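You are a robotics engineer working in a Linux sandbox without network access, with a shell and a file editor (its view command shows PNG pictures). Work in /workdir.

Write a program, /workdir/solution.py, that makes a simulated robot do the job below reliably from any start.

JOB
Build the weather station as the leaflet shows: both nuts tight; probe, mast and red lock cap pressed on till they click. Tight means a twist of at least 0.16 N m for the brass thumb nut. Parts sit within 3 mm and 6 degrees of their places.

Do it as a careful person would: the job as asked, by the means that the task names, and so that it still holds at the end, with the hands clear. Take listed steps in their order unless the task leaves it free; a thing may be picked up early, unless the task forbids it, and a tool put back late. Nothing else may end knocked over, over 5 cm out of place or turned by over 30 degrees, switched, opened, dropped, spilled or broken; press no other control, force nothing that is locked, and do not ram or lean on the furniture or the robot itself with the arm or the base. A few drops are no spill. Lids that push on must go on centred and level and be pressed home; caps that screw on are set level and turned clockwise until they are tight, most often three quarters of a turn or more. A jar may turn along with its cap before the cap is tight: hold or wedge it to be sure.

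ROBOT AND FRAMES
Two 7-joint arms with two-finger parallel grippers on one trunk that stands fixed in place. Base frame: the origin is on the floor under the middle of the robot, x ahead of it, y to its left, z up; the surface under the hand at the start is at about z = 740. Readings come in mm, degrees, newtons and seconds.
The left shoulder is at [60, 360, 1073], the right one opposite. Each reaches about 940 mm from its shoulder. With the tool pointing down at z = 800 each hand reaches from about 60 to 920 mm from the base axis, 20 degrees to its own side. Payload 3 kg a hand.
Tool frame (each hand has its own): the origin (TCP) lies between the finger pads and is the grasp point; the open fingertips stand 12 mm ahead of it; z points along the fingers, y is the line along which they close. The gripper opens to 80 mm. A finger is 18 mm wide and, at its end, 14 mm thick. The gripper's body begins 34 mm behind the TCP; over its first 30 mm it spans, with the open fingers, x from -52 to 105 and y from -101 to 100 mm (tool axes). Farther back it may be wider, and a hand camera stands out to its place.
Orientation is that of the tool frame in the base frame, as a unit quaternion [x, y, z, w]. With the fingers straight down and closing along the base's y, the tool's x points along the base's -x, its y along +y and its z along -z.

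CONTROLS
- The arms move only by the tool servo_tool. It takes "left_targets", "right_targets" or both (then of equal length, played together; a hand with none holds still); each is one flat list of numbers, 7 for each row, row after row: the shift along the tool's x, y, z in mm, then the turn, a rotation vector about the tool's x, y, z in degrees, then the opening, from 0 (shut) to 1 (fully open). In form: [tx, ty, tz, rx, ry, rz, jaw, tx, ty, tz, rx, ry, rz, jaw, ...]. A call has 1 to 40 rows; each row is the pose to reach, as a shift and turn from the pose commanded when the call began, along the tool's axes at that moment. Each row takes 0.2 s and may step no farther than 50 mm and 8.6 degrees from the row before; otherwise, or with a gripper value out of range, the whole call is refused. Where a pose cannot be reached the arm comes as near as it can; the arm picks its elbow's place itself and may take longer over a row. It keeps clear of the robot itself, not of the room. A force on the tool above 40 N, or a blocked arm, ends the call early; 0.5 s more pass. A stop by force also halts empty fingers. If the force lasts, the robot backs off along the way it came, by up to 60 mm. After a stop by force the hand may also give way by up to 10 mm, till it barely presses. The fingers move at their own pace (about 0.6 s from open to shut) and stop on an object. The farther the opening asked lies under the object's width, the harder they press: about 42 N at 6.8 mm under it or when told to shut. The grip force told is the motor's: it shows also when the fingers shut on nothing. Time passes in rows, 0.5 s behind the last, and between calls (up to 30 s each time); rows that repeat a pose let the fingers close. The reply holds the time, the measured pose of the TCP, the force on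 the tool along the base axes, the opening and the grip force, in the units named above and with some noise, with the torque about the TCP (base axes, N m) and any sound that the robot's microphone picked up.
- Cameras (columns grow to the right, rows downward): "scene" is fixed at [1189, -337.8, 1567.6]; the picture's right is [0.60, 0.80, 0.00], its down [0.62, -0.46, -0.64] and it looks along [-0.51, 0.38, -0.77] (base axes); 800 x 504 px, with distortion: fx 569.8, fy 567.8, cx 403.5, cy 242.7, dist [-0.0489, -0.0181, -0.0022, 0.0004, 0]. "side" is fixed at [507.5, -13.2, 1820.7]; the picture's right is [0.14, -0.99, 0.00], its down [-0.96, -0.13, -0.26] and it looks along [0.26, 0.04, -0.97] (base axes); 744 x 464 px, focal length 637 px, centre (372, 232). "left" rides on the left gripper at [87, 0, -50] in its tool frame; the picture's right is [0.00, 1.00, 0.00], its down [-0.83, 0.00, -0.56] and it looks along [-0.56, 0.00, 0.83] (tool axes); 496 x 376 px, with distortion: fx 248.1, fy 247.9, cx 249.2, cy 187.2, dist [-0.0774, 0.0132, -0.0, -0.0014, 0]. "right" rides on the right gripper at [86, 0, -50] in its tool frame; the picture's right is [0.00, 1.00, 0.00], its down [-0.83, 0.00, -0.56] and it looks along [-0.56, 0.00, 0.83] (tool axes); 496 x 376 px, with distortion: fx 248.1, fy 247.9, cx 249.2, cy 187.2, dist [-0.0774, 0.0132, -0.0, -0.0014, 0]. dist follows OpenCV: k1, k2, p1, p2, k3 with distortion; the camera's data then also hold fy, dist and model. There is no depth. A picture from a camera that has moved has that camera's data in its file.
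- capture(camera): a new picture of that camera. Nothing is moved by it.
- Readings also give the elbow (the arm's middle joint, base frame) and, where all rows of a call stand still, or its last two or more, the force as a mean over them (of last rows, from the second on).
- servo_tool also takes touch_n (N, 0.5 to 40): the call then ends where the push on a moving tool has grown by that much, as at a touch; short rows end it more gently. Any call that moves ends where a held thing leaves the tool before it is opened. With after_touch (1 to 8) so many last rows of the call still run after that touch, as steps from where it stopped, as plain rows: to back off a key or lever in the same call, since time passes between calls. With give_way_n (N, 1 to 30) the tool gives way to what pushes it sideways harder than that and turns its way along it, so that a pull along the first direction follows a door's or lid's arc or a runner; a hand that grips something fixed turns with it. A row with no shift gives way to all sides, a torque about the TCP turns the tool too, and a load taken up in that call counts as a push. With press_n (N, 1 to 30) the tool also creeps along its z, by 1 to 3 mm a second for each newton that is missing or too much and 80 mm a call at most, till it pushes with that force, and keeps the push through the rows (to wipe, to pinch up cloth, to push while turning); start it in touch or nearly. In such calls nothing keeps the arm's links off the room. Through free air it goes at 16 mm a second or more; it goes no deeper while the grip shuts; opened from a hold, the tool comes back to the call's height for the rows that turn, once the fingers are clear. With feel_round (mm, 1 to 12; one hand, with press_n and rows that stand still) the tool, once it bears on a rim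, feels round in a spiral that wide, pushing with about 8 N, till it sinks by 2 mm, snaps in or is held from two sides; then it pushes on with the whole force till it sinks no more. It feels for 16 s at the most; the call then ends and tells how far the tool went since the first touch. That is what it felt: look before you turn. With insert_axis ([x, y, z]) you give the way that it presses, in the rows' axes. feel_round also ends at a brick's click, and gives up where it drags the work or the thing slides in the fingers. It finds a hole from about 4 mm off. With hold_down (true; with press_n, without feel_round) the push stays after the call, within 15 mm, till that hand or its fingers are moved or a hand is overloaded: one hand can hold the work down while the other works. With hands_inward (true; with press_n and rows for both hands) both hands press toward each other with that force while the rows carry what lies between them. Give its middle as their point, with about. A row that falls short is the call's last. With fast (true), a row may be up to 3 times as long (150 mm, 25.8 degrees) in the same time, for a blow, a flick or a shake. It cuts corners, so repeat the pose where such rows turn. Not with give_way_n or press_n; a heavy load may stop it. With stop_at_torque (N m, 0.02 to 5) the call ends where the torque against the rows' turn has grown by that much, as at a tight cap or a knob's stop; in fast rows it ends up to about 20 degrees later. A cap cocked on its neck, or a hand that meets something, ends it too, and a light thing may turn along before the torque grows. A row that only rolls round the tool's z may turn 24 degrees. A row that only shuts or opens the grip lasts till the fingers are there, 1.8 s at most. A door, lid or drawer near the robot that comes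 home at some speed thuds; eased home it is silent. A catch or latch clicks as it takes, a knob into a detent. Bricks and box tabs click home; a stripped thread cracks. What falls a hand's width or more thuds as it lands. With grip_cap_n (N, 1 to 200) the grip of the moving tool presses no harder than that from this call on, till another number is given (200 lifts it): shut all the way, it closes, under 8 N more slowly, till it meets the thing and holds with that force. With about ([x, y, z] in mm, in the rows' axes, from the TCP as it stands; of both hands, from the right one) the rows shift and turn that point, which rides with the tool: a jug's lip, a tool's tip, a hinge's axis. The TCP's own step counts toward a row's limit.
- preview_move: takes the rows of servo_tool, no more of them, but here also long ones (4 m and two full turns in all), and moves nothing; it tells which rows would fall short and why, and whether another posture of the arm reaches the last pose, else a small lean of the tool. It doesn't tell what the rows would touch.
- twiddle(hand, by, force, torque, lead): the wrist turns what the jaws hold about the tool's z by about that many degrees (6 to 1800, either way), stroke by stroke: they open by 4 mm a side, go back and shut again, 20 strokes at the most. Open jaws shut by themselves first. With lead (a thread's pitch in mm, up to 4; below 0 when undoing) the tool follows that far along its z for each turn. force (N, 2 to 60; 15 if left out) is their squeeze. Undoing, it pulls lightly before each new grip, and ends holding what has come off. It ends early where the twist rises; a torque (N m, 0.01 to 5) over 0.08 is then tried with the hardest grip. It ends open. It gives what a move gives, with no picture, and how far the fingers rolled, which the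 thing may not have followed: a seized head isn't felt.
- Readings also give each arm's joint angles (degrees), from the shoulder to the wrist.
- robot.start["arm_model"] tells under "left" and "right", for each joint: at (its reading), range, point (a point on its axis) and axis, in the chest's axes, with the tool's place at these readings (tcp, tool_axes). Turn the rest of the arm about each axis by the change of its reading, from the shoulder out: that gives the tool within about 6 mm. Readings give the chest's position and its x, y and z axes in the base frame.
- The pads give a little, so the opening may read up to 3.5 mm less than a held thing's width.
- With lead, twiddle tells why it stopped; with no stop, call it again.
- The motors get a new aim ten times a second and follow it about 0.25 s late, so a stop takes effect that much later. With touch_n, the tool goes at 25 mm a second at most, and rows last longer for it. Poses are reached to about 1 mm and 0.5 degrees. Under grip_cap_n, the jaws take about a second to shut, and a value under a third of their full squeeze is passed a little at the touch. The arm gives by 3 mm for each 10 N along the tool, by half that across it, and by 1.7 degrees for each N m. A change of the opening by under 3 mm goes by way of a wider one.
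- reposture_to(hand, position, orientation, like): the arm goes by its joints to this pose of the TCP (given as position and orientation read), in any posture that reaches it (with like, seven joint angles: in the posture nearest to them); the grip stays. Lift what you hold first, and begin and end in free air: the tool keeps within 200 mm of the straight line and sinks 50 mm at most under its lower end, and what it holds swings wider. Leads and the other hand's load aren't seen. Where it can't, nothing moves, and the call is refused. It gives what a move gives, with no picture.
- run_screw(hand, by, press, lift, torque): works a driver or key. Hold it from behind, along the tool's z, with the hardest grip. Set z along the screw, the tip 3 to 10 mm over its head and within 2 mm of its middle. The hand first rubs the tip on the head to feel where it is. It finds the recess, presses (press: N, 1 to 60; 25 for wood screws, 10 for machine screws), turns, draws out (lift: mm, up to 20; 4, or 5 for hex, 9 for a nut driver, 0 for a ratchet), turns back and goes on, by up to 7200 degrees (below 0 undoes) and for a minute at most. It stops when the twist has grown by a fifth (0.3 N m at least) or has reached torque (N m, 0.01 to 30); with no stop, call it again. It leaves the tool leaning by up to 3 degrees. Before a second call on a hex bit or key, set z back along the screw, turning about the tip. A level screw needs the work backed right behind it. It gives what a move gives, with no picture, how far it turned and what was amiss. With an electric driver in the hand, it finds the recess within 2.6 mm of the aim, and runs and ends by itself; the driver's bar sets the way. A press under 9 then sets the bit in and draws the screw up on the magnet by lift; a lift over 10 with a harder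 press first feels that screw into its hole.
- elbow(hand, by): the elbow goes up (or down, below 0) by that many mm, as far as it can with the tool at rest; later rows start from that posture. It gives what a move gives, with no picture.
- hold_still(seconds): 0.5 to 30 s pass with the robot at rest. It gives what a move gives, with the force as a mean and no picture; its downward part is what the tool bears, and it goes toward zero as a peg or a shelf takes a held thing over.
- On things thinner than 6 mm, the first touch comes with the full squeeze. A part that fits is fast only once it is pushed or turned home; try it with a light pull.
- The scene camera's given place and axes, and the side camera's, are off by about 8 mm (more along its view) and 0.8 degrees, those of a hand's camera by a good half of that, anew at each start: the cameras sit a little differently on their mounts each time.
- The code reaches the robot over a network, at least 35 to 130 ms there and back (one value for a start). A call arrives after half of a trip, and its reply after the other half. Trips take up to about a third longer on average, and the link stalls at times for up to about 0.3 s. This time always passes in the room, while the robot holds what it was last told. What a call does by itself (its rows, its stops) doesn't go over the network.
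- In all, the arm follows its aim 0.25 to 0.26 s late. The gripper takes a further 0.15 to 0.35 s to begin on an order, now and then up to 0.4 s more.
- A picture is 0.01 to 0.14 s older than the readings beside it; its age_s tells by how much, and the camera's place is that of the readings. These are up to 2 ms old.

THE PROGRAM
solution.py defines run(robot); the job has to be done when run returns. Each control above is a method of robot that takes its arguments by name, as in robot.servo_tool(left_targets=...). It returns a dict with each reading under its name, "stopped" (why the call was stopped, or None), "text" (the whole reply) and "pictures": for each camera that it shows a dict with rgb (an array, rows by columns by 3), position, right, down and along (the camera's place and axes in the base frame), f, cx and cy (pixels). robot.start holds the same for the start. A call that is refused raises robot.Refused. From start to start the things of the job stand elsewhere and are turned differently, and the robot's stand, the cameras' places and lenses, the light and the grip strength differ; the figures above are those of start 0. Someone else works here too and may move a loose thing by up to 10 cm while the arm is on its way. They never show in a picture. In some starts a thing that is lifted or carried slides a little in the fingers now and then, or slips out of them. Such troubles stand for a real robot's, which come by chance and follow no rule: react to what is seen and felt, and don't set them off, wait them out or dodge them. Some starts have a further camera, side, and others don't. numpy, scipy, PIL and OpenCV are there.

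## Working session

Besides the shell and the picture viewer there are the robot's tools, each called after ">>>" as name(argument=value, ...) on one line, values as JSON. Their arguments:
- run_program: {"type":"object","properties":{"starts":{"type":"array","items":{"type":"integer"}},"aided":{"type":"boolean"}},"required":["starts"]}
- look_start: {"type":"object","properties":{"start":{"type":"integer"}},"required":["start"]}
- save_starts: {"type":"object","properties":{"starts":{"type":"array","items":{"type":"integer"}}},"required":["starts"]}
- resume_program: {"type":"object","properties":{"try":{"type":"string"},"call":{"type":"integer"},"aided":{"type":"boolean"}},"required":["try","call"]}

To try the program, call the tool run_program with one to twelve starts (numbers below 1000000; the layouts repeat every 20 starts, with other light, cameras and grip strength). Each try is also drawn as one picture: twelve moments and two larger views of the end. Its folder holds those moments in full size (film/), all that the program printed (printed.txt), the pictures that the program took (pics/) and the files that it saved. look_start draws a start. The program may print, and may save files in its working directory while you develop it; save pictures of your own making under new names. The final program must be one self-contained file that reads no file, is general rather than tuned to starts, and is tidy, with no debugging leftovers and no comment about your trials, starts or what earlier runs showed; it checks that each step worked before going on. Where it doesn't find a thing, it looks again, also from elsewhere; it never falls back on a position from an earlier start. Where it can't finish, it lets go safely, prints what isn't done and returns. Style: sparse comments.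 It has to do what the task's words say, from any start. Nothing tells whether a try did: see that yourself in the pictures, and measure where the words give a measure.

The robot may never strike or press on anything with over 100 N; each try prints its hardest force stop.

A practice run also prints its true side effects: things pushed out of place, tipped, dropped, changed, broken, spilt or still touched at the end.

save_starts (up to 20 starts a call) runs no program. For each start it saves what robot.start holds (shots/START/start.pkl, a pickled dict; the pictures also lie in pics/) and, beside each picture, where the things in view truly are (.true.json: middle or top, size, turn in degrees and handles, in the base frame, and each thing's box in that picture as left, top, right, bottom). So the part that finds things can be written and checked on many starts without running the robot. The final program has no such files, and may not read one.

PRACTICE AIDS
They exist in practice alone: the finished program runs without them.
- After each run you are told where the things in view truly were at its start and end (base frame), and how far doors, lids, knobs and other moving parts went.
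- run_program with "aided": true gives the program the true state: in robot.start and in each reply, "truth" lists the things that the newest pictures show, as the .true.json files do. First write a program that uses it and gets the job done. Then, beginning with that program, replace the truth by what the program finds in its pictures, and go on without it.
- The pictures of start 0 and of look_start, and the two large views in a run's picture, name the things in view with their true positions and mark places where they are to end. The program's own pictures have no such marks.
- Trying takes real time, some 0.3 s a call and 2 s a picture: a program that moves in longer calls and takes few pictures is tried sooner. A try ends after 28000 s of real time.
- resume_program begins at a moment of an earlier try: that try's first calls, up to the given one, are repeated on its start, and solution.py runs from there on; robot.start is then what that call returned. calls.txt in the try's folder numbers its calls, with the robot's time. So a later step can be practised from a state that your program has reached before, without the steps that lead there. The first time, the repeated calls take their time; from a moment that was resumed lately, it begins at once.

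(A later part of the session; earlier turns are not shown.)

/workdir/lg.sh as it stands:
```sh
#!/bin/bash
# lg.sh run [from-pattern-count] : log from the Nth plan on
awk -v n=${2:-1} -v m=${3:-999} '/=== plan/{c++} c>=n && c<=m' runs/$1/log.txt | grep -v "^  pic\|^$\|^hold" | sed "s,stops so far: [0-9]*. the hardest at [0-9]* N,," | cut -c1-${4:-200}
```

```bash
cd /workdir; ./lg.sh 019_start7 10 17 200 | grep -v "el[-0-9]*$"
```

```text
=== plan mast [ 840.05 -150.25  760.95]
direct right lean 12 lift 4.50 yaw 30 -45 release 0 cost 16.10
track mast 1 [(0.59), (0.59)] [0.68 0.11 0.  ] 0.00
check_hold [(0.64), (0.59), (0.37)] [-1.37  0.51 -0.37] [-1.12 -0.06  0.27]
track foot 10 [(0.35), (0.42)] [0.17 0.18 0.  ] 0.00
height 13.70 off [-0.19  0.16] False
  902.8 r 3 touch=4 [755.0 42.9 919.2] e[0.7 2.1 2.1] r0.5 F[2.4 0.5 0.8] Mz-0.01 op16.8 el-238 heard: snap #3: TOUCH
height 0.00 off [0.31 0.96] True
  909.5 r 5 press=20 feel_=3 [755.1 42.7 918.9] e[0.8 1.9 -0.4] r1.1 F[0.5 0.2 0.7] Mz-0.01 op16.8 el-242 went: [0.0, -0.3, -0.3] #5: SANK
height -0.20 off [0.64 1.6 ] True
track foot 11 [(0.33), (0.44)] [-1.79 -0.81  0.  ] 0.34
placed mast 0.50 [  0.15   0.6  126.27] 0.10 105.00
=== plan bearing [759.99 -84.9  754.95]
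direct right lean 6 lift 0 yaw 75 30 release 0 cost 8.79
  914.9 r 0 elbow=-0.25 [755.0 42.6 968.6] e[-0.1 -0.1 -0.3] r0.2 F[-0.2 -0.2 0.6] Mz-0.02 op24.8 el-246 right hand out of reach, approached as far as the arm can: row 1
track bearing 1 [(0.48), (0.48)] [ 0.4  -0.18  0.  ] 0.00
  924.6 r 3  [759.5 -86.8 768.0] e[1.0 -0.0 0.7] r0.4 F[0.9 -0.2 -0.4] Mz0.00 op21.1 el-296 #2: the force on the tool passed its limit at 40 N (the readings are from after the stop)
  927.1 r 0 elbow=-0.32 [759.4 -86.5 798.0] e[-0.1 0.3 0.0] r0.1 F[-0.1 0.4 -0.1] Mz-0.02 op21.1 el-269 right hand out of reach, approached as far as the arm can: row 1
check_hold [(0.61), (0.58), -0.06] [ 0.17 -0.18  0.12] [ 0.08 -0.77 -0.  ]
track foot 11 [(0.41), (0.41)] [0.28 0.21 0.  ] 0.00
height 31.40 off [-0.1 -0.3] False
height 0.60 off [0.22 0.01] False
track foot 12 [(0.4), (0.4)] [-0.2  -0.13  0.  ] 0.16
placed bearing 0.52 [  0.33   0.52 168.02] 0.70 60.00
=== plan hub [ 754.87 -160.04  748.95]
direct right lean 6 lift 1.50 yaw 0 120 release 0 cost 9.33
track hub 1 [(0.72), (0.72)] [ 0.43 -0.29  0.  ] 0.08
check_hold [(0.67), (0.65), (0.56)] [-1.14 -0.35 -0.11] [ 0.72  0.47 -0.21]
track foot 12 [(0.45), (0.46)] [0.17 0.07 0.  ] 0.00
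height 24.30 off [-0.54  0.33] False
height 0.30 off [0.59 0.04] False
track foot 13 [(0.45), (0.45)] [-0.32 -0.28  0.  ] -0.07
placed hub 0.59 [  0.19   0.73 174.65] 0.80 120.10
=== plan cup [ 754.61 -260.45  766.95]
direct right lean 6 lift 0 yaw 180 180 release 0 cost 18.68
track cup 1 [(0.4), (0.45)] [0.41 0.72 0.  ] -0.26
check_hold [(0.48), (0.45), (0.5)] [ 2.12 -0.02  4.82] [-0.51  7.79 -0.13]
track foot 13 [(0.44), (0.44)] [ 0.42 -0.65  0.  ] 0.00
height 13.70 off [0.44 0.03] False
height 0.20 off [ 0.34 -0.67] False
track foot 14 [(0.37), (0.37)] [-0.07 -0.24  0.  ] 0.23
placed cup 0.29 [ 18.75   0.7  186.36] 0.30 0.40
=== plan cup [ 840.04 -260.65  766.95]
direct right lean 6 lift 0 yaw 180 180 release 0 cost 24.99
track cup 1 [(0.4), (0.4)] [ 0.1  -0.04 -0.  ] 0.41
check_hold [(0.6), (0.57), (0.55)] [-0.37 -0.04 -0.18] [0.29 0.87 0.13]
track foot 14 [(0.43), (0.43)] [-0.1   0.54  0.  ] 0.00
height 13.30 off [-0.19  0.05] False
height 0.00 off [0.51 1.05] False
track foot 15 [(0.34), (0.34)] [ 0.06 -0.    0.  ] 0.08
placed cup 0.34 [ -8.3  -15.43 186.64] 0.70 -120.20
=== plan cup [ 669.49 -260.18  766.95]
direct right lean -12 lift 1.50 yaw 180 180 release 0 cost 33.98
track cup 1 [(0.33), (0.33)] [ 0.33  0.74 -0.  ] 0.05
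check_hold [(0.57), (0.54), (0.5)] [ 0.31 -0.05  0.02] [-0.01  2.   -0.11]
track foot 15 [(0.39), (0.4)] [-0.11  0.63  0.  ] 0.00
height 13.70 off [-0.31  0.24] False
  1048.8 r 3 touch=4 [770.2 51.2 951.1] e[0.7 0.1 0.5] r0.3 F[0.5 -0.1 1.3] Mz0.00 op11.3 el-232 #3: TOUCH
height -0.60 off [ 0.42 -0.25] False
track foot 16 [(0.44), (0.44)] [0.01 0.2  0.  ] -0.57
placed cup 0.55 [ -8.68  16.09 186.25] 0.50 120.00
=== plan cap [ 664.79 -109.85  748.95]
direct left lean 0 lift 1.50 yaw -75 -60 release 0 cost 4.80
  1056.3 r 0 elbow=-0.36 [769.2 51.1 1001.4] e[-0.3 -0.0 0.2] r0.3 F[0.0 -0.3 -0.9] Mz0.01 op19.2 el-227 right hand out of reach, approached as far as the arm can: row 1
track cap 1 [(0.57), (0.57)] [ 0.17 -0.22  0.  ] 0.00
check_hold [(0.59), (0.58), (0.57)] [-1.93  0.06  0.68] [-0.08 -0.25 -0.01]
track foot 16 [(0.32), (0.32)] [ 0.09 -0.27  0.  ] 0.00
height 10.90 off [-0.07  0.29] False
  1084.1 l 3 touch=4 [755.3 43.9 968.9] e[0.6 -1.2 2.1] r0.3 F[2.7 -1.9 -1.4] Mz0.04 op14.0 el239 #3: TOUCH
height 5.10 off [ 0.56 -0.48] False
  1089.4 l 5 press=20 feel_=3 [755.5 43.5 963.6] e[0.8 -1.6 -5.1] r0.7 F[1.2 -0.9 1.0] Mz0.02 op14.0 el240 went: [0.3, 0.0, -1.1] heard: snap #5: SANK
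height -0.30 off [ 0.33 -0.76] True
track foot 17 [(0.35), (0.35)] [ 0.06 -0.26  0.  ] 0.64
placed cap 0.47 [  0.34   0.73 187.26] 0.20 120.00
```

```bash
cd /workdir; ./lg.sh 019_start6 11 12 200 | cut -c1-210; echo; ./lg.sh 019_start7 11 11 200 | head -12; grep -n "twiddle" -A3 src_015/f_job.py | head -30; grep -h "rolled\|twist" runs/014_start1/log.txt | cut -c1-420
```

```text
=== plan bearing [760.42 -72.73 755.48]
direct right lean 12 lift 0 yaw 75 30 release 0 cost 10.74
  927.4 r 14  [763.2 -79.0 808.0] e[3.2 -4.9 -3.8] r0.6 F[-0.8 0.3 0.4] Mz-0.03 op37.8 el-302
track bearing 1 [(0.45), (0.44)] [0.53 0.1  0.  ] 0.00
  930.2 r 3 touch=8 [761.8 -77.7 767.7] e[3.6 -7.1 -1.8] r0.5 F[-0.5 0.2 0.2] Mz0.02 op38.0 el-296 #3: TOUCH
  931.2 r 2  [760.9 -75.4 767.0] e[3.7 -7.8 -1.8] r0.6 F[-0.2 -1.0 0.7] Mz0.01 op37.8 el-294
  932.1 r 2  [760.7 -73.6 767.1] e[3.8 -7.1 -1.6] r0.6 F[1.0 0.0 0.4] Mz0.01 op37.8 el-292
  933.7 r 3  [760.4 -73.5 767.1] e[3.5 -7.0 -1.6] r0.6 F[-1.1 0.9 0.6] Mz0.03 op35.5 el-292
TROUBLE the bearing is not between the fingers
  935.4 r 3  [760.5 -73.5 767.2] e[3.6 -7.0 -1.5] r0.6 F[0.9 0.2 0.4] Mz-0.03 op37.7 el-292
  936.4 r 2  [760.2 -74.4 806.4] e[3.3 -7.9 -2.3] r0.6 F[0.6 -0.4 0.0] Mz-0.03 op37.7 el-298
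  937.5 r 0 elbow=-0.29 [760.4 -74.5 806.6] e[3.5 -8.0 -2.1] r0.5 F[0.3 0.3 0.2] Mz0.02 op37.7 el-267 right hand out of reach, approached as far as the arm can: row 1
  942.0 r 19  [709.4 -78.4 902.2] e[3.6 -5.5 -2.2] r0.6 F[0.5 0.3 -0.3] Mz0.00 op79.5 el-238
relocate bearing [760.94 -72.63 755.48] [((0.26), ([763.8, -73.2, 755.5]))]
=== plan bearing [763.76 -73.17 755.48]
direct right lean 12 lift 0 yaw 90 30 release 0 cost 12.35
  948.6 r 22  [766.1 -80.4 811.5] e[2.3 -5.8 -0.3] r0.6 F[-0.4 -0.5 -0.4] Mz-0.04 op38.3 el-281
track bearing 1 [(0.25), (0.49)] [-2.98  0.24  0.  ] 0.00
  952.3 r 3 touch=8 [763.1 -76.9 766.4] e[4.0 -6.6 -0.7] r0.6 F[-2.5 0.1 0.2] Mz0.01 op38.7 el-276
  954.0 r 2  [760.7 -75.1 765.7] e[3.4 -6.8 -1.7] r0.6 F[0.0 0.3 -0.2] Mz-0.03 op38.1 el-278
  955.0 r 2  [760.7 -75.1 765.7] e[3.4 -7.4 -2.6] r0.6 F[-0.1 1.1 -0.1] Mz0.02 op38.1 el-278
  955.9 r 2  [761.4 -74.3 766.8] e[4.0 -7.1 -2.4] r0.6 F[1.1 -0.4 -0.9] Mz-0.01 op38.1 el-275
  957.5 r 3  [760.6 -74.1 766.8] e[3.2 -6.9 -2.4] r0.5 F[-2.3 -1.3 0.6] Mz-0.14 op33.6 el-275
TROUBLE the bearing is not between the fingers
  959.3 r 3  [761.3 -74.5 767.0] e[3.9 -7.3 -2.2] r0.5 F[0.2 -1.0 -0.1] Mz0.01 op37.8 el-275
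  960.5 r 2  [761.3 -73.7 806.1] e[3.9 -6.5 -3.1] r0.5 F[-0.9 -0.1 0.0] Mz-0.04 op37.8 el-279
  965.6 r 22  [709.3 -78.9 902.9] e[3.7 -5.7 -1.5] r0.6 F[-0.1 0.7 0.1] Mz-0.02 op80.0 el-237
relocate bearing [760.77 -72.93 755.48] [((0.29), ([761. , -72.9, 755.5]))]

=== plan bearing [759.99 -84.9  754.95]
direct right lean 6 lift 0 yaw 75 30 release 0 cost 8.79
  914.9 r 0 elbow=-0.25 [755.0 42.6 968.6] e[-0.1 -0.1 -0.3] r0.2 F[-0.2 -0.2 0.6] Mz-0.02 op24.8 el-246 right hand out of reach, approached as far as the arm can: row 1
  918.8 r 15  [760.8 -85.0 810.7] e[1.0 0.6 -0.7] r0.1 F[-1.1 -0.2 0.4] Mz-0.02 op37.9 el-298
track bearing 1 [(0.48), (0.48)] [ 0.4  -0.18  0.  ] 0.00
  921.5 r 3 touch=8 [761.6 -85.5 767.4] e[2.1 0.7 0.5] r0.1 F[0.1 0.0 1.7] Mz0.04 op37.9 el-293
  922.4 r 2  [760.1 -85.4 765.0] e[1.7 1.0 -1.1] r0.1 F[0.2 0.5 0.2] Mz-0.02 op37.9 el-293
  923.4 r 2  [759.9 -86.0 767.1] e[1.4 0.8 -0.2] r0.1 F[-0.6 1.0 0.2] Mz-0.02 op37.9 el-294
  924.6 r 3  [759.5 -86.8 768.0] e[1.0 -0.0 0.7] r0.4 F[0.9 -0.2 -0.4] Mz0.00 op21.1 el-296 #2: the force on the tool passed its limit at 40 N (the readings are from after the stop)
  926.0 r 4  [759.3 -86.9 797.9] e[-0.2 -0.1 -0.1] r0.1 F[-0.1 -0.2 0.1] Mz0.03 op21.1 el-300
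  927.1 r 0 elbow=-0.32 [759.4 -86.5 798.0] e[-0.1 0.3 0.0] r0.1 F[-0.1 0.4 -0.1] Mz-0.02 op21.1 el-269 right hand out of reach, approached as far as the arm can: row 1
  931.4 r 18  [753.1 43.0 978.2] e[-1.2 1.1 -2.1] r0.2 F[0.4 0.5 0.5] Mz-0.01 op21.1 el-214
  480.6 l 0 by=720 force=15 torqu=0.22 lead=1 [754.6 84.7 893.9] e[1.8 0.3 -2.0] r180.0 F[0.1 -0.4 -0.3] Mz-0.01 op35.7 fingers rolled: 720.0 strokes: 5
  531.3 l 0 by=720 force=15 torqu=0.22 lead=1 [754.9 84.7 892.9] e[0.3 0.0 -1.0] r0.5 F[0.4 0.0 -0.9] Mz-0.02 op35.7 fingers rolled: 720.0 strokes: 5
  582.1 l 0 by=720 force=15 torqu=0.22 lead=1 [754.6 85.1 891.5] e[-0.3 0.4 -1.4] r0.5 F[0.0 0.1 0.0] Mz0.00 op35.2 fingers rolled: 720.0 strokes: 5
  638.3 l 0 by=720 force=15 torqu=0.22 lead=1 [753.9 85.2 892.6] e[-0.7 0.1 1.1] r0.3 F[0.2 0.7 -0.2] Mz-0.02 op35.0 fingers rolled: 720.0 strokes: 5
  697.3 l 0 by=720 force=15 torqu=0.22 lead=1 [754.0 85.3 891.9] e[0.1 0.1 -0.7] r0.4 F[-0.1 0.2 0.1] Mz-0.02 op35.0 fingers rolled: 720.0 strokes: 5
  771.5 l 0 by=720 force=15 torqu=0.22 lead=1 [755.2 1.1 895.8] e[-0.3 -1.2 -0.1] r180.0 F[-0.5 0.9 0.2] Mz0.00 op35.5 fingers rolled: 720.0 strokes: 5
  821.8 l 0 by=720 force=15 torqu=0.22 lead=1 [755.1 1.3 893.3] e[-0.1 0.2 -2.5] r0.8 F[-0.3 -1.2 0.2] Mz0.01 op35.5 fingers rolled: 720.0 strokes: 5
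  872.3 l 0 by=720 force=15 torqu=0.22 lead=1 [755.1 0.9 890.9] e[0.0 -0.4 -2.4] r0.4 F[0.4 -0.4 0.3] Mz0.02 op35.2 fingers rolled: 720.0 strokes: 5
  929.2 l 0 by=720 force=15 torqu=0.22 lead=1 [754.5 1.7 891.3] e[-0.6 0.8 0.4] r0.7 F[-0.3 0.2 -0.1] Mz-0.02 op35.1 fingers rolled: 720.0 strokes: 5
  1005.5 l 0 by=720 force=15 torqu=0.22 lead=1 [754.7 1.4 891.6] e[0.2 -0.3 0.3] r172.8 F[0.1 -0.2 -0.3] Mz-0.02 op35.0 fingers rolled: 545.0 strokes: 9 stopped: the twist at the wrist rose to the torque asked for
```

```bash
cd /workdir; ./lg.sh 019_start0 7 10 170 | grep -n "stroke\|===\|torque\|placed\|track\|height\|limit\|heard" | awk '{print}' | cut -c1-170 | grep -v "11 stop_" | head -90
```

```text
1:=== plan roof [846.87 379.34 748.56]
4:track roof 1 [(0.75), (0.75)] [-0.13  0.03  0.  ] 0.00
12:track foot 7 [(0.4), (0.43)] [ 0.21 -0.03  0.  ] 0.00
18:height 27.90 off [-0.08  0.65] False
20:height 22.30 off [-0.88 -0.15] False
22:height -0.80 off [ 0.18 -0.46] False
25:track foot 8 [(0.48), (0.48)] [0.01 0.2  0.  ] 0.11
26:placed roof 0.65 [  0.13   0.06 114.59] 0.00 -179.80
27:=== plan nut [668.56  73.24 748.56]
30:track nut 1 [(0.6), (0.6)] [ 0.03 -0.01  0.  ] 0.00
36:track foot 8 [(0.47), (0.47)] [ 0.17 -0.31  0.  ] 0.00
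41:height 9.30 off [0.37 0.33] False
43:height 0.40 off [ 0.81 -0.06] False
52:stroke 0 238.96 True
63:stroke 1 239.35 True
73:stroke 2 238.96 True
87:stroke 3 239.23 True
99:stroke 4 239.33 True
114:stroke 5 239.21 True
126:stroke 6 239.00 True
140:stroke 7 239.26 True
151:stroke 8 239.65 True
161:  489.3 l 5 stop_=0.1 [757.9 82.4 890.5] e[0.3 0.8 0.1] r76.0 F[0.1 -0.6 0.2] Mz0.04 op22.2 el232 #3: the torque grew by the amount asked
163:stroke 9 32.75 False
178:  504.5 l 5 stop_=0.1 [757.0 81.2 890.3] e[-1.2 0.1 -0.6] r99.2 F[-1.7 2.4 -0.8] Mz0.08 op21.9 el226 #2: the torque grew by the amount asked
180:stroke 10 9.38 False
195:  519.0 l 5 stop_=0.1 [757.6 81.7 890.2] e[-0.6 0.6 -0.1] r100.9 F[1.4 -0.2 0.6] Mz0.05 op22.2 el232 #2: the torque grew by the amount asked
197:stroke 11 7.90 False
212:  533.8 l 5 stop_=0.1 [757.8 81.6 889.8] e[-0.5 0.2 -0.6] r106.3 F[-0.5 1.1 0.2] Mz0.06 op22.5 el228 #2: the torque grew by the amount asked
214:stroke 12 2.45 False
231:  551.2 l 5 stop_=0.1 [757.7 81.5 889.6] e[-0.6 0.2 -0.6] r99.5 F[2.3 -1.8 -0.7] Mz0.04 op22.2 el228 #2: the torque grew by the amount asked
233:stroke 13 9.43 False
248:  566.3 l 5 stop_=0.1 [757.8 82.0 890.5] e[-0.2 1.3 0.2] r102.5 F[0.5 -0.4 0.8] Mz0.03 op22.0 el230 #2: the torque grew by the amount asked
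250:stroke 14 6.47 False
266:  582.6 l 5 stop_=0.1 [757.4 81.6 890.4] e[-0.6 0.6 0.0] r90.4 F[-0.5 -0.3 0.9] Mz0.07 op22.2 el236 #3: the torque grew by the amount asked
268:stroke 15 18.15 False
282:track foot 9 [(0.56), (0.57)] [0.3  1.83 0.  ] -0.94
283:placed nut 0.59 [-41.95  -0.08 127.05] 0.40 45.00
284:=== plan nut [669.     3.17 748.56]
287:track nut 1 [(0.62), (0.62)] [ 0.06 -0.26  0.  ] 0.00
294:track foot 9 [(0.53), (0.53)] [-0.06  0.32  0.  ] 0.00
296:height 9.10 off [0.35 0.34] False
298:height -1.00 off [ 0.54 -0.66] False
311:stroke 0 239.53 True
322:stroke 1 239.38 True
335:stroke 2 239.36 True
345:stroke 3 239.19 True
360:stroke 4 239.51 True
371:stroke 5 239.27 True
382:stroke 6 239.20 True
392:stroke 7 239.03 True
403:  749.8 l 5 stop_=0.1 [761.0 -0.5 893.8] e[2.0 -2.0 2.6] r31.5 F[3.4 0.1 -1.9] Mz0.03 op18.3 el220 #5: the torque grew by the amount asked
405:stroke 8 77.30 False
426:stroke 9 239.43 True
438:stroke 10 239.51 True
448:  805.0 l 5 stop_=0.1 [760.3 0.1 890.8] e[0.1 0.5 1.4] r74.6 F[0.6 0.2 -0.1] Mz0.05 op18.7 el215 #3: the torque grew by the amount asked
450:stroke 11 34.19 False
473:stroke 12 238.90 True
481:  846.6 l 5 stop_=0.1 [760.3 0.3 890.7] e[1.1 0.2 1.3] r15.9 F[-0.5 0.8 0.6] Mz-0.01 op19.0 el246 #5: the torque grew by the amount asked
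483:stroke 13 201.24 False
501:  874.5 l 5 stop_=0.1 [759.4 -0.6 891.0] e[0.3 -0.4 1.8] r1.2 F[1.1 -0.9 0.4] Mz-0.03 op18.7 el250 #5: the torque grew by the amount asked
503:stroke 14 215.96 False
524:stroke 15 239.09 True
528:track foot 10 [0, 0] [0.38 0.25 0.  ] 0.31
529:placed nut 0 [ 41.09  -0.61 127.18] 0.10 45.00
530:=== plan mast [ 846.07 -150.63  760.56]
536:track mast 1 [(0.57), (0.57)] [-0.74  0.05  0.  ] 0.00
545:track foot 10 [0, 0] [ 0.21 -0.05  0.  ] 0.00
```

```bash
cd /workdir; ./lg.sh 019_start0 9 9 190 | sed -n '1,22p;108,150p'; grep -n "tighten" -A22 src_015/f_job.py | sed -n '/def tighten/,$p' | head -30
```

```text
=== plan nut [669.     3.17 748.56]
direct left lean 0 lift 0 yaw 0 45 release 0 cost 6.99
  601.2 l 14  [669.2 3.1 809.7] e[0.2 -0.1 1.1] r0.1 F[-0.4 0.4 -0.4] Mz-0.01 op38.6 el210
track nut 1 [(0.62), (0.62)] [ 0.06 -0.26  0.  ] 0.00
  604.1 l 3 touch=8 [667.7 3.1 764.5] e[-1.2 0.1 1.7] r0.1 F[-0.1 0.0 0.3] Mz0.01 op38.6 el205
  605.1 l 2  [669.4 3.2 763.5] e[-0.6 0.4 1.5] r0.1 F[-0.2 -0.2 -0.3] Mz0.00 op38.6 el204
  606.7 l 3  [669.4 3.2 763.3] e[-0.6 0.4 1.3] r0.1 F[-0.8 0.2 -0.4] Mz-0.01 op22.0 el204
  608.1 l 4  [669.6 2.9 792.1] e[-0.4 0.1 0.1] r0.1 F[0.4 0.2 -1.3] Mz0.02 op22.0 el208
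  612.5 l 18  [760.0 -1.4 923.9] e[0.4 -0.2 -0.4] r0.3 F[0.0 0.8 0.2] Mz0.00 op22.0 el224
check_hold [(0.52), (0.49), (0.46)] [-0.72  0.04  0.45] [ 0.   -0.03  0.  ]
track foot 9 [(0.53), (0.53)] [-0.06  0.32  0.  ] 0.00
  614.5 l 3  [759.4 -0.1 905.9] e[0.6 0.2 -0.1] r0.3 F[0.0 0.8 -0.2] Mz-0.04 op22.0 el225
height 9.10 off [0.35 0.34] False
  615.9 l 2 touch=4 [759.6 -1.1 895.8] e[0.8 -0.8 -0.6] r0.2 F[2.2 -2.3 -1.3] Mz0.00 op22.0 el223 #2: TOUCH
height -1.00 off [ 0.54 -0.66] False
  617.7 l 3  [759.8 -0.7 896.0] e[1.0 -0.4 -0.4] r0.2 F[0.7 0.0 0.5] Mz0.00 op29.8 el223
  621.0 l 13  [759.3 0.2 896.4] e[-0.0 0.8 0.0] r0.2 F[-0.3 0.3 0.3] Mz-0.01 op29.8 el209
  622.0 l 2  [759.4 -1.4 896.4] e[0.0 -0.2 -0.1] r0.5 F[0.7 -0.7 0.6] Mz0.00 op29.8 el207
  623.0 l 2  [760.0 -0.5 896.3] e[0.7 0.1 -0.2] r0.5 F[-0.9 0.1 -0.5] Mz-0.01 op29.8 el208
  624.0 l 2  [758.7 -0.8 896.5] e[-0.1 -0.1 -0.0] r0.5 F[0.2 -0.2 0.5] Mz0.00 op29.8 el209
  625.0 l 2  [758.7 -0.8 896.5] e[-0.6 -0.2 -0.0] r0.5 F[0.2 -0.5 -0.4] Mz-0.03 op29.8 el209
  626.0 l 2  [759.3 0.0 896.2] e[-0.5 0.4 -0.3] r0.5 F[0.4 -0.3 -0.8] Mz0.02 op29.8 el209
  735.1 l 0  [757.0 -5.4 892.5] e[-2.3 -4.9 0.9] r0.4 F[-2.0 -9.6 2.5] Mz-0.04 op22.3 el249
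stroke 7 239.03 True
  737.7 l 3  [756.6 -7.4 890.9] e[-2.7 -6.9 -0.7] r0.6 F[0.5 0.1 -0.3] Mz0.01 op30.0 el248
  739.3 l 5  [759.2 0.2 891.7] e[-0.1 0.7 0.1] r0.5 F[-0.1 -0.3 0.5] Mz-0.01 op30.0 el235
  740.9 l 5  [758.5 -4.4 891.9] e[-0.8 -3.9 0.3] r0.4 F[2.5 -7.5 -1.3] Mz0.00 op30.8 el210
  741.7 l 1  [759.5 -2.0 891.7] e[0.2 -1.5 0.1] r0.6 F[3.2 -4.1 0.1] Mz0.01 op31.0 el209
  742.7 l 2  [759.2 -1.7 891.7] e[0.0 -2.1 0.5] r0.4 F[3.4 -5.5 -0.2] Mz0.00 op31.0 el206
  743.7 l 2  [760.0 -0.9 891.9] e[0.7 -2.2 0.7] r0.5 F[3.5 -6.7 0.1] Mz0.01 op31.0 el206
  744.7 l 2  [760.0 -0.8 891.9] e[1.3 -2.3 0.7] r0.4 F[2.4 -4.7 0.5] Mz-0.01 op31.0 el206
  745.8 l 2  [758.3 -0.5 891.9] e[0.1 -2.1 0.7] r0.5 F[3.7 -5.5 0.2] Mz-0.02 op31.0 el206
  746.8 l 2  [758.8 -0.1 891.8] e[-0.2 -1.6 0.6] r0.4 F[1.6 -3.8 0.8] Mz0.01 op30.3 el204
  748.2 l 3  [759.6 1.2 892.1] e[0.6 -0.3 0.9] r0.3 F[3.6 -1.9 0.0] Mz0.00 op18.9 el204
  749.8 l 5 stop_=0.1 [761.0 -0.5 893.8] e[2.0 -2.0 2.6] r31.5 F[3.4 0.1 -1.9] Mz0.03 op18.3 el220 #5: the torque grew by the amount asked
  750.9 l 0  [761.1 -0.8 893.8] e[0.1 -0.3 0.0] r0.1 F[3.7 1.3 -1.6] Mz0.02 op18.3 el223
stroke 8 77.30 False
  752.3 l 3  [760.3 -1.3 893.5] e[-0.7 -0.8 -0.3] r0.2 F[4.4 -0.8 -1.0] Mz0.05 op0.0 el222
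  755.3 l 11 stop_=0.1 [761.1 -1.0 893.4] e[0.1 -0.5 -0.4] r0.1 F[3.6 0.6 -2.3] Mz0.02 op0.0 el225
  756.4 l 0  [761.1 -1.0 893.4] e[0.1 -0.5 -0.4] r0.1 F[2.6 0.7 -2.4] Mz0.01 op0.0 el225
tight 0.10 97.27
  759.2 l 11 stop_=0.1 [760.5 -1.4 894.9] e[-0.5 -0.9 1.1] r0.4 F[3.9 -0.8 0.5] Mz0.04 op0.0 el230
  760.3 l 0  [760.5 -1.4 894.9] e[-0.5 -0.9 1.1] r0.5 F[3.9 -0.2 -0.2] Mz0.04 op0.0 el226
tight 0.10 117.43
  763.2 l 11 stop_=0.1 [760.4 -1.6 895.4] e[-0.6 -1.1 1.6] r0.3 F[3.4 -0.3 0.3] Mz0.05 op0.0 el233
  764.3 l 0  [760.4 -1.6 895.4] e[-0.6 -1.1 1.6] r0.3 F[4.0 -1.5 0.9] Mz0.02 op0.0 el233
tight 0.10 137.40
  766.4 l 3  [762.0 -0.6 898.5] e[1.0 -0.1 4.7] r0.4 F[4.8 1.0 3.3] Mz0.02 op29.3 el235
  768.1 l 5  [759.5 -1.0 894.6] e[-1.5 -0.5 0.8] r0.4 F[1.1 0.1 0.5] Mz0.00 op29.6 el212
  768.9 l 1  [760.0 -0.8 894.9] e[-1.0 -0.3 1.1] r0.3 F[-0.1 0.1 -0.8] Mz-0.02 op29.6 el205
  769.9 l 2  [758.7 -1.2 890.7] e[-1.3 -0.8 0.4] r0.6 F[0.2 0.3 0.1] Mz0.00 op29.6 el207
  770.9 l 2  [759.3 -0.6 890.6] e[-1.2 -0.6 0.3] r0.6 F[-0.5 0.1 -1.1] Mz-0.04 op29.6 el207
  772.5 l 3  [759.3 -0.6 890.6] e[-1.2 -0.6 0.3] r0.6 F[0.0 -0.4 -0.5] Mz0.02 op19.1 el207
  774.3 l 5 stop_=0.1 [759.1 -0.3 891.2] e[-1.4 -0.3 0.9] r0.9 F[0.7 -0.2 0.7] Mz-0.04 op19.1 el232
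  775.9 l 5 stop_=0.1 [759.5 0.4 891.0] e[-1.0 0.4 0.7] r1.0 F[1.0 0.8 -0.6] Mz0.00 op19.1 el249
  776.7 l 1 stop_=0.1 [759.3 -0.6 891.1] e[-1.2 -0.6 0.8] r0.8 F[0.6 0.9 1.0] Mz0.03 op18.6 el249
  777.8 l 0  [759.2 -0.6 891.1] e[-1.3 -0.6 0.8] r0.4 F[1.4 1.0 0.2] Mz-0.01 op18.6 el249
stroke 9 239.43 True
  779.4 l 3  [759.7 0.2 891.2] e[-0.8 0.2 0.9] r0.4 F[0.9 1.9 -0.1] Mz0.03 op29.7 el254
  781.0 l 5  [759.3 -0.4 890.5] e[-1.2 -0.4 0.2] r0.1 F[0.3 0.6 -0.3] Mz-0.02 op29.8 el233
  782.6 l 5  [759.1 -0.5 891.1] e[-1.4 -0.5 0.8] r0.4 F[-0.3 0.3 0.2] Mz-0.03 op29.8 el211
  783.4 l 1  [759.5 -0.0 891.0] e[-1.0 -0.0 0.7] r0.2 F[0.0 0.4 -0.7] Mz0.02 op29.8 el207
  784.5 l 2  [758.6 -1.4 890.9] e[-1.5 -0.8 1.1] r0.6 F[0.9 -0.2 0.4] Mz0.00 op29.8 el206
  785.5 l 2  [759.2 -0.3 891.0] e[-1.5 -0.3 1.2] r0.6 F[-0.2 0.5 -0.2] Mz-0.01 op29.8 el208
  787.1 l 3  [759.2 -0.3 891.0] e[-1.5 -0.3 1.2] r0.6 F[0.0 0.0 -0.3] Mz0.01 op18.8 el208
305:    def tighten(self, arm, nut):
306-        roll, heading = arm.twist(arm.aim)
307-        centre = nut.position + (GRIP_HEIGHT['nut'] + PAD) * UP
308-        arm.move(tool_pose(centre, heading), 30)
309-        arm.roll(roll - 120)
310-        for stroke in range(16):
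311-            arm.settle(tool_pose(centre, heading - roll + 120))
312-            arm.grip(19)
313-            free = arm.roll(239, stop_at_torque=0.1)
314-            arm.rest_a_moment()
315-            turned = heading - roll + 120 - arm.twist(arm.pose)[1]
316-            say('stroke', stroke, turned, free)  # DEV
317-            centre[2] -= turned / 360
318-            if not free:
319-                arm.grip(0)
320-                for torque in (0.1, 0.15, 0.2):
321-                    arm.roll(20, 2, stop_at_torque=torque)
322-                    arm.rest_a_moment()
323-                    say('tight', torque, heading - roll + 120 - arm.twist(arm.pose)[1])  # DEV
324-                    if arm.moment[2] > 0.22:
325-                        break
326-                if arm.stopped or arm.moment[2] > 0.15:
327-                    break
```

View /workdir/runs/019_start0/film.png

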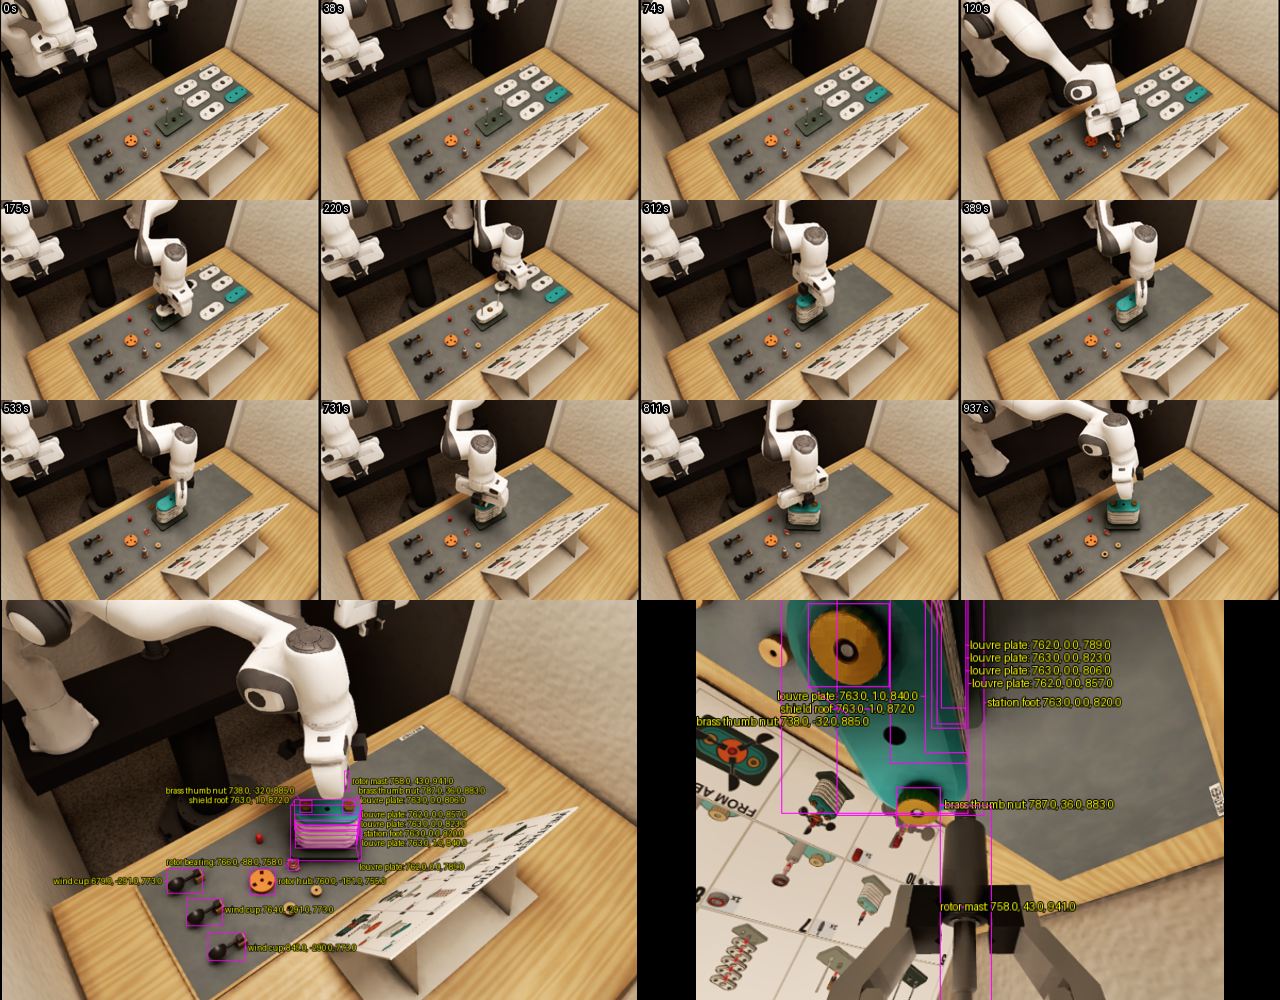

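```bash
cd /workdir; ./lg.sh 019_start0 9 9 190 | sed -n '23,108p' | grep -v " l 2  "; sed -n 1,5p runs/019_start0/calls.txt | cut -c1-300; grep -n "73[0-9]\.[0-9]" runs/019_start0/calls.txt | cut -c1-200 | head
```

```text
  627.6 l 3  [759.0 -0.6 896.4] e[-0.8 -0.2 -0.1] r0.3 F[-2.1 -1.3 -0.3] Mz0.00 op22.1 el209
  629.2 l 5 stop_=0.1 [758.9 -2.1 896.0] e[-0.9 -1.7 -0.5] r0.4 F[2.1 -4.9 -0.3] Mz-0.03 op22.1 el228
  630.9 l 5 stop_=0.1 [759.1 -1.4 895.9] e[-0.7 -1.0 -0.6] r0.7 F[-3.1 -1.3 0.5] Mz-0.02 op22.1 el247
  631.7 l 1 stop_=0.1 [758.8 -1.1 895.8] e[-1.0 -0.7 -0.7] r0.6 F[-4.3 -1.0 -0.1] Mz0.01 op22.2 el251
  632.8 l 0  [758.9 -1.1 895.8] e[-0.9 -0.7 -0.7] r0.6 F[-3.7 -1.9 0.5] Mz-0.01 op22.1 el251
stroke 0 239.53 True
  634.4 l 3  [760.3 -0.7 896.0] e[0.5 -0.3 -0.5] r0.2 F[-0.1 -0.6 -0.2] Mz0.02 op30.4 el249
  636.0 l 5  [759.6 -0.8 896.8] e[-0.2 -0.4 0.3] r0.4 F[-0.2 0.4 -0.3] Mz0.00 op30.4 el231
  637.6 l 5  [759.5 0.5 896.4] e[-0.3 0.9 -0.1] r0.4 F[0.1 0.0 -0.1] Mz-0.03 op30.4 el212
  638.4 l 1  [759.7 0.3 896.5] e[-0.1 0.7 -0.0] r0.2 F[1.1 -0.4 0.5] Mz0.02 op30.4 el203
  641.0 l 3  [759.1 -1.0 896.1] e[-0.3 0.1 0.2] r0.3 F[-0.4 0.1 0.2] Mz0.01 op22.2 el210
  642.8 l 5 stop_=0.1 [758.8 -2.0 895.8] e[-0.6 -0.9 -0.1] r0.2 F[0.2 -0.3 0.2] Mz-0.01 op22.2 el227
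  644.4 l 5 stop_=0.1 [758.3 -1.6 895.4] e[-1.1 -0.5 -0.5] r0.2 F[-1.9 -0.7 0.0] Mz0.02 op22.2 el247
  645.2 l 1 stop_=0.1 [758.5 -1.4 895.4] e[-0.9 -0.3 -0.5] r0.4 F[-3.5 -0.1 1.4] Mz-0.01 op22.2 el253
  646.3 l 0  [758.4 -1.4 895.3] e[-1.0 -0.3 -0.6] r0.5 F[-3.2 0.1 -0.3] Mz0.04 op22.2 el253
stroke 1 239.38 True
  647.9 l 3  [758.8 -1.3 895.5] e[-0.6 -0.2 -0.4] r0.2 F[0.3 0.5 0.5] Mz0.03 op30.1 el253
  649.5 l 5  [759.7 -1.8 896.8] e[0.3 -0.7 0.9] r0.4 F[1.0 0.2 -0.1] Mz-0.03 op30.1 el229
  651.1 l 5  [759.7 -1.4 896.8] e[0.3 -0.3 0.9] r0.3 F[0.4 -0.2 0.4] Mz-0.01 op30.1 el207
  656.8 l 3  [759.6 -0.7 894.9] e[-0.1 0.4 0.3] r0.4 F[0.2 0.5 0.1] Mz0.03 op21.6 el206
  658.4 l 5 stop_=0.1 [759.3 -2.4 894.6] e[-0.4 -1.3 -0.0] r0.6 F[-1.7 -2.3 -0.4] Mz0.00 op21.6 el225
  660.0 l 5 stop_=0.1 [758.5 -1.5 894.6] e[-1.2 -0.4 -0.0] r0.3 F[-3.8 -1.3 0.1] Mz0.03 op21.6 el247
  660.8 l 1 stop_=0.1 [758.3 -1.1 894.5] e[-1.4 -0.0 -0.1] r0.6 F[-3.6 -0.1 0.1] Mz-0.01 op21.6 el252
  661.9 l 0  [758.3 -1.1 894.5] e[-1.4 -0.0 -0.1] r0.5 F[-3.7 -0.6 0.7] Mz-0.01 op21.6 el252
stroke 2 239.36 True
  663.5 l 3  [759.9 -0.8 894.4] e[0.2 0.3 -0.2] r0.3 F[-0.4 -0.4 0.4] Mz-0.02 op30.0 el252
  665.1 l 5  [760.3 -0.5 894.4] e[0.6 0.6 -0.2] r0.5 F[-0.4 -0.1 0.5] Mz-0.03 op30.0 el229
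  666.8 l 5  [759.1 -0.9 893.8] e[-0.6 0.2 -0.8] r0.1 F[-0.5 0.8 0.2] Mz0.02 op30.0 el208
  669.5 l 3  [759.1 -0.9 894.2] e[-0.6 -0.2 -0.9] r0.4 F[-0.5 -0.1 0.6] Mz-0.02 op22.4 el209
  671.1 l 5 stop_=0.1 [758.8 -2.2 894.2] e[-0.9 -1.5 -0.9] r0.5 F[1.6 -3.0 -0.1] Mz0.00 op22.4 el229
  672.7 l 5 stop_=0.1 [759.2 -2.1 894.0] e[-0.5 -1.4 -1.1] r0.8 F[-2.9 -2.4 -0.9] Mz0.01 op22.4 el245
  673.5 l 1 stop_=0.1 [759.2 -1.8 893.9] e[-0.5 -1.1 -1.2] r0.4 F[-1.0 -3.3 0.2] Mz0.02 op22.4 el249
  674.6 l 0  [759.2 -1.8 893.9] e[-0.5 -1.1 -1.2] r0.4 F[-1.9 -2.7 0.1] Mz0.01 op22.4 el249
stroke 3 239.19 True
  676.2 l 3  [759.5 -0.8 894.8] e[-0.2 -0.1 -0.3] r0.4 F[-0.5 -0.2 0.1] Mz0.01 op30.4 el249
  677.8 l 5  [760.5 -1.2 895.3] e[0.8 -0.5 0.2] r0.6 F[0.2 -0.1 -0.3] Mz0.02 op30.4 el232
  679.4 l 5  [760.8 -1.2 895.3] e[1.1 -0.5 0.2] r0.3 F[0.0 0.0 0.6] Mz-0.02 op30.4 el212
  680.2 l 1  [759.7 -0.8 895.2] e[-0.0 -0.1 0.1] r0.4 F[-0.5 0.4 0.3] Mz-0.02 op30.4 el206
  686.7 l 3  [759.9 -1.5 893.9] e[0.6 -0.8 0.0] r0.2 F[-0.3 -0.3 -0.2] Mz0.01 op21.9 el205
  688.3 l 5 stop_=0.1 [758.9 -3.3 893.5] e[-0.4 -2.6 -0.4] r0.5 F[0.3 -4.5 0.7] Mz-0.04 op21.9 el227
  689.9 l 5 stop_=0.1 [758.1 -2.5 893.3] e[-1.2 -1.8 -0.6] r0.5 F[-3.1 -2.5 1.5] Mz-0.04 op21.9 el246
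  690.7 l 1 stop_=0.1 [758.2 -2.2 893.3] e[-1.1 -1.5 -0.6] r0.7 F[-3.8 -2.4 0.0] Mz0.02 op21.9 el249
  691.8 l 0  [758.2 -2.2 893.3] e[-1.1 -1.5 -0.6] r0.7 F[-2.9 -3.1 0.0] Mz0.04 op21.9 el249
stroke 4 239.51 True
  694.1 l 3  [758.2 -2.2 893.3] e[-1.1 -1.5 -0.6] r0.8 F[-0.1 -1.0 -0.1] Mz0.00 op29.9 el249
  695.7 l 5  [758.9 -0.4 894.0] e[-0.4 0.3 0.1] r0.1 F[-0.4 0.6 -0.9] Mz-0.02 op29.9 el225
  697.3 l 5  [759.0 -0.9 894.0] e[-0.3 -0.2 0.1] r0.4 F[0.0 0.1 -0.2] Mz-0.02 op29.9 el201
  700.9 l 3  [759.0 -1.5 892.9] e[-0.3 -0.4 -0.2] r0.4 F[-2.4 -1.3 -0.6] Mz0.04 op21.9 el199
  702.6 l 5 stop_=0.1 [758.2 -3.9 893.2] e[-1.1 -2.8 0.1] r0.3 F[-2.4 -7.0 0.8] Mz-0.04 op21.9 el222
  704.2 l 5 stop_=0.1 [758.4 -3.6 892.7] e[-0.9 -2.5 -0.4] r0.4 F[-2.3 -6.2 -0.6] Mz-0.02 op21.9 el246
  705.1 l 1 stop_=0.1 [758.3 -2.8 892.9] e[-1.0 -1.7 -0.2] r0.6 F[-0.1 -7.3 0.0] Mz-0.02 op21.9 el247
  706.2 l 0  [758.3 -2.8 892.9] e[-1.0 -1.7 -0.2] r0.5 F[-0.8 -6.5 0.0] Mz0.00 op21.9 el249
stroke 5 239.27 True
  708.6 l 3  [758.2 -3.2 892.6] e[-1.1 -2.1 -0.5] r0.6 F[0.6 -0.6 0.1] Mz0.00 op30.3 el247
  710.2 l 5  [759.7 -0.9 892.9] e[0.4 0.2 -0.2] r0.4 F[0.0 0.1 0.0] Mz-0.02 op30.3 el227
  712.1 l 5  [760.0 -0.5 893.2] e[0.7 0.6 0.1] r0.3 F[-0.4 0.1 -1.0] Mz0.02 op30.3 el206
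  715.5 l 3  [758.7 -2.5 892.4] e[-0.6 -1.9 -0.1] r0.5 F[1.6 -4.7 0.4] Mz0.01 op22.6 el200
  717.2 l 5 stop_=0.1 [757.6 -4.9 893.4] e[-1.7 -4.3 0.9] r0.4 F[-2.3 -6.5 0.9] Mz0.00 op22.6 el224
  718.8 l 5 stop_=0.1 [756.8 -4.8 892.7] e[-2.5 -4.2 0.2] r0.5 F[-0.6 -7.1 0.4] Mz-0.02 op22.0 el244
  719.6 l 1 stop_=0.1 [757.6 -4.0 892.3] e[-1.7 -3.4 -0.2] r0.7 F[-2.4 -5.6 0.8] Mz-0.05 op22.0 el250
  720.7 l 0  [757.7 -4.2 892.2] e[-1.6 -3.6 -0.3] r0.5 F[-1.5 -5.8 -0.4] Mz0.01 op22.0 el247
stroke 6 239.20 True
  723.4 l 3  [757.6 -4.9 891.8] e[-1.7 -4.3 -0.7] r0.4 F[-0.8 -0.8 -0.7] Mz0.02 op29.7 el249
  725.0 l 5  [759.7 -0.4 892.9] e[0.4 0.2 0.4] r0.4 F[-0.5 -0.3 -0.7] Mz-0.04 op29.7 el227
  726.6 l 5  [759.4 -0.8 893.0] e[0.1 -0.2 0.5] r0.6 F[0.1 0.3 0.2] Mz-0.01 op29.7 el206
  729.2 l 3  [758.3 -3.4 892.0] e[-1.0 -2.9 0.4] r0.4 F[1.1 -5.4 -0.5] Mz-0.03 op22.0 el205
  731.2 l 5 stop_=0.1 [756.8 -7.0 894.6] e[-2.5 -6.5 3.0] r0.4 F[-5.1 -10.6 4.7] Mz-0.01 op22.0 el223
  732.9 l 5 stop_=0.1 [756.8 -5.5 893.4] e[-2.5 -5.0 1.8] r0.5 F[-2.0 -8.9 1.6] Mz-0.05 op22.3 el246
  734.0 l 1 stop_=0.1 [757.0 -5.8 892.1] e[-2.3 -5.3 0.5] r0.5 F[-1.2 -9.2 1.7] Mz-0.03 op22.3 el248
  735.1 l 0  [757.0 -5.4 892.5] e[-2.3 -4.9 0.9] r0.4 F[-2.0 -9.6 2.5] Mz-0.04 op22.3 el249
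1 2.6 s servo_tool
2 6.1 s servo_tool
3 6.2 s capture
4 12.3 s servo_tool
5 12.4 s capture
458:458 731.2 s servo_tool
459:459 732.9 s servo_tool
460:460 734.0 s servo_tool
461:461 735.1 s hold_still
462:462 737.7 s servo_tool
463:463 739.3 s servo_tool
```

```bash
cd /workdir; for f in $(grep -l "left the tool" runs/*/log.txt runs/*/printed.txt 2>/dev/null); do echo "## $f"; grep -B5 -m3 "left the tool" $f | grep -v "^  pic" | cut -c1-230; done | head -90; ./lg.sh 019_start6 10 10 200 | tail -12
```

```text
## runs/013_start5/log.txt
  268.7 l 2  [758.2 204.8 764.5] e[0.9 -0.0 2.2] r0.6 F[0.5 0.2 -0.1] Mz0.01 op73.8
  269.7 l 2  [759.2 205.7 764.3] e[1.3 0.7 2.6] r0.6 F[0.2 0.0 0.5] Mz0.02 op73.8
  271.2 l 3  [759.2 204.7 764.3] e[1.3 -0.3 2.6] r0.5 F[0.3 -0.5 -0.1] Mz0.00 op56.8
hold [ 0.37  0.   15.6 ] planned [ 0. -0. 15.]
  272.6 l 4  [759.0 204.5 794.3] e[1.1 -0.5 2.6] r0.5 F[-0.5 0.2 0.4] Mz0.03 op56.8
  275.0 l 17  [757.1 159.5 927.9] e[3.0 128.8 2.6] r0.6 F[-0.1 -2.5 0.0] Mz0.01 op0.0 heard: thud #9: the held thing left the tool
## runs/014_start19/log.txt
  143.8 l 3 touch=8 [668.9 373.8 762.7] e[-0.1 1.0 -0.3] r0.3 F[-0.4 -0.2 0.3] Mz-0.02 op74.1
  144.7 l 2  [669.6 373.2 762.4] e[0.4 1.1 -0.8] r0.3 F[-0.1 0.6 0.7] Mz0.01 op74.1
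  146.6 l 3  [669.5 373.1 762.3] e[0.3 1.0 -0.9] r0.3 F[-0.2 0.9 0.6] Mz0.00 op56.6
hold [-0.31  0.   14.33] planned [ 0. -0. 15.]
  148.0 l 4  [669.8 373.3 792.0] e[0.6 1.2 -1.2] r0.2 F[0.1 -0.7 -0.4] Mz0.02 op56.6
  152.9 l 23  [756.4 36.2 921.5] e[0.3 0.7 -1.8] r0.3 F[1.2 -0.3 -0.2] Mz0.01 op8.4 #22: the held thing left the tool
## runs/014_start5/log.txt
track roof 1 [(0.71), (0.71)] [ 0.23 -0.01  0.  ] 0.15
  347.7 l 3 touch=8 [848.3 369.9 763.9] e[0.2 -0.4 0.5] r0.1 F[0.2 0.5 0.4] Mz0.04 op73.9 stops so far: 1, the hardest at 40 N
  349.2 l 3  [848.3 369.9 763.9] e[0.2 -0.4 0.5] r0.1 F[0.5 0.5 0.4] Mz0.00 op57.4 stops so far: 1, the hardest at 40 N
hold [ 0.4   0.   15.55] planned [ 0. -0. 15.]
  351.3 l 4  [848.3 369.4 794.6] e[0.2 -0.9 1.2] r0.2 F[-1.0 0.2 -0.9] Mz0.01 op0.0 stops so far: 1, the hardest at 40 N #4: the held thing left the tool
## runs/015_start10/log.txt
  130.9 r 3 touch=8 [836.1 -62.1 800.2] e[-0.2 -0.5 -1.4] r0.2 F[0.6 -0.4 -0.1] Mz-0.05 op30.9
  131.9 r 2  [836.7 -61.4 801.1] e[0.3 -0.1 -1.7] r0.2 F[0.1 -0.4 0.9] Mz-0.02 op30.9
  133.5 r 3  [836.7 -61.4 801.0] e[0.3 -0.1 -1.8] r0.2 F[0.0 -0.7 0.1] Mz-0.03 op13.9
hold [20.6   0.   32.64] planned [20.62  0.   33.4 ]
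  134.8 r 4  [836.9 -61.3 832.3] e[0.5 -0.0 -0.5] r0.1 F[0.6 -0.2 -0.4] Mz-0.02 op13.9
  138.0 r 16  [750.7 62.4 918.4] e[-1.7 -0.2 69.4] r0.2 F[0.8 -0.5 -0.8] Mz0.04 op0.2 heard: thud #12: the held thing left the tool
## runs/015_start2/log.txt
track plate 1 [(0.74), (0.74)] [ 0.05 -0.01  0.  ] -0.01
  177.3 l 3 touch=8 [664.1 215.0 763.5] e[-0.9 -0.2 0.4] r0.3 F[0.1 1.0 -0.6] Mz-0.02 op74.2
  179.1 l 3  [664.3 215.0 763.5] e[-0.7 -0.2 0.4] r0.2 F[-0.1 0.5 -0.1] Mz-0.03 op56.7
hold [ 0.29  0.   15.42] planned [ 0. -0. 15.]
  180.6 l 4  [663.9 215.1 793.6] e[-1.1 -0.1 0.5] r0.2 F[1.0 -0.9 -0.6] Mz0.03 op56.7
  183.8 l 18  [730.5 88.4 924.7] e[-25.6 45.4 0.2] r0.3 F[0.7 -2.3 -1.2] Mz0.06 op3.5 #13: the held thing left the tool
  897.1 r 3  [755.7 54.2 933.2] e[-0.0 3.0 4.3] r0.5 F[-0.7 -0.2 -0.3] Mz0.00 op17.4 el-233
  898.1 r 2  [756.4 54.2 932.9] e[0.6 3.4 4.0] r0.5 F[0.6 1.0 -0.2] Mz0.02 op17.4 el-230
  899.1 r 2  [755.8 53.9 932.2] e[0.4 3.6 3.3] r0.6 F[-0.1 -0.2 0.0] Mz-0.01 op17.4 el-230
height 13.30 off [0.13 0.67] False
  900.7 r 3 touch=4 [756.2 54.9 919.4] e[0.8 4.6 4.3] r0.6 F[2.5 2.2 -0.3] Mz-0.01 op17.4 el-228 heard: snap #3: TOUCH
height 0.50 off [0.57 1.59] True
  917.9 r 5 press=20 feel_=3 [757.5 55.0 918.9] e[2.1 4.7 -0.5] r0.9 F[-5.8 5.3 7.5] Mz0.02 op17.4 el-229 went: [1.1, -0.1, -0.4]
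height -0.00 off [1.5  1.91] True
  920.1 r 3  [757.1 55.4 918.7] e[-0.4 0.4 -0.2] r0.3 F[-0.2 1.5 0.0] Mz-0.01 op24.5 el-230
  921.9 r 6  [759.8 49.5 963.1] e[2.3 -5.5 -5.8] r0.3 F[0.5 0.1 -0.1] Mz0.05 op24.5 el-233
track foot 11 [(0.52), (0.52)] [-0.6  -0.09  0.  ] 0.31
placed mast 0.59 [ -0.8    0.31 126.25] 0.60 105.10
```

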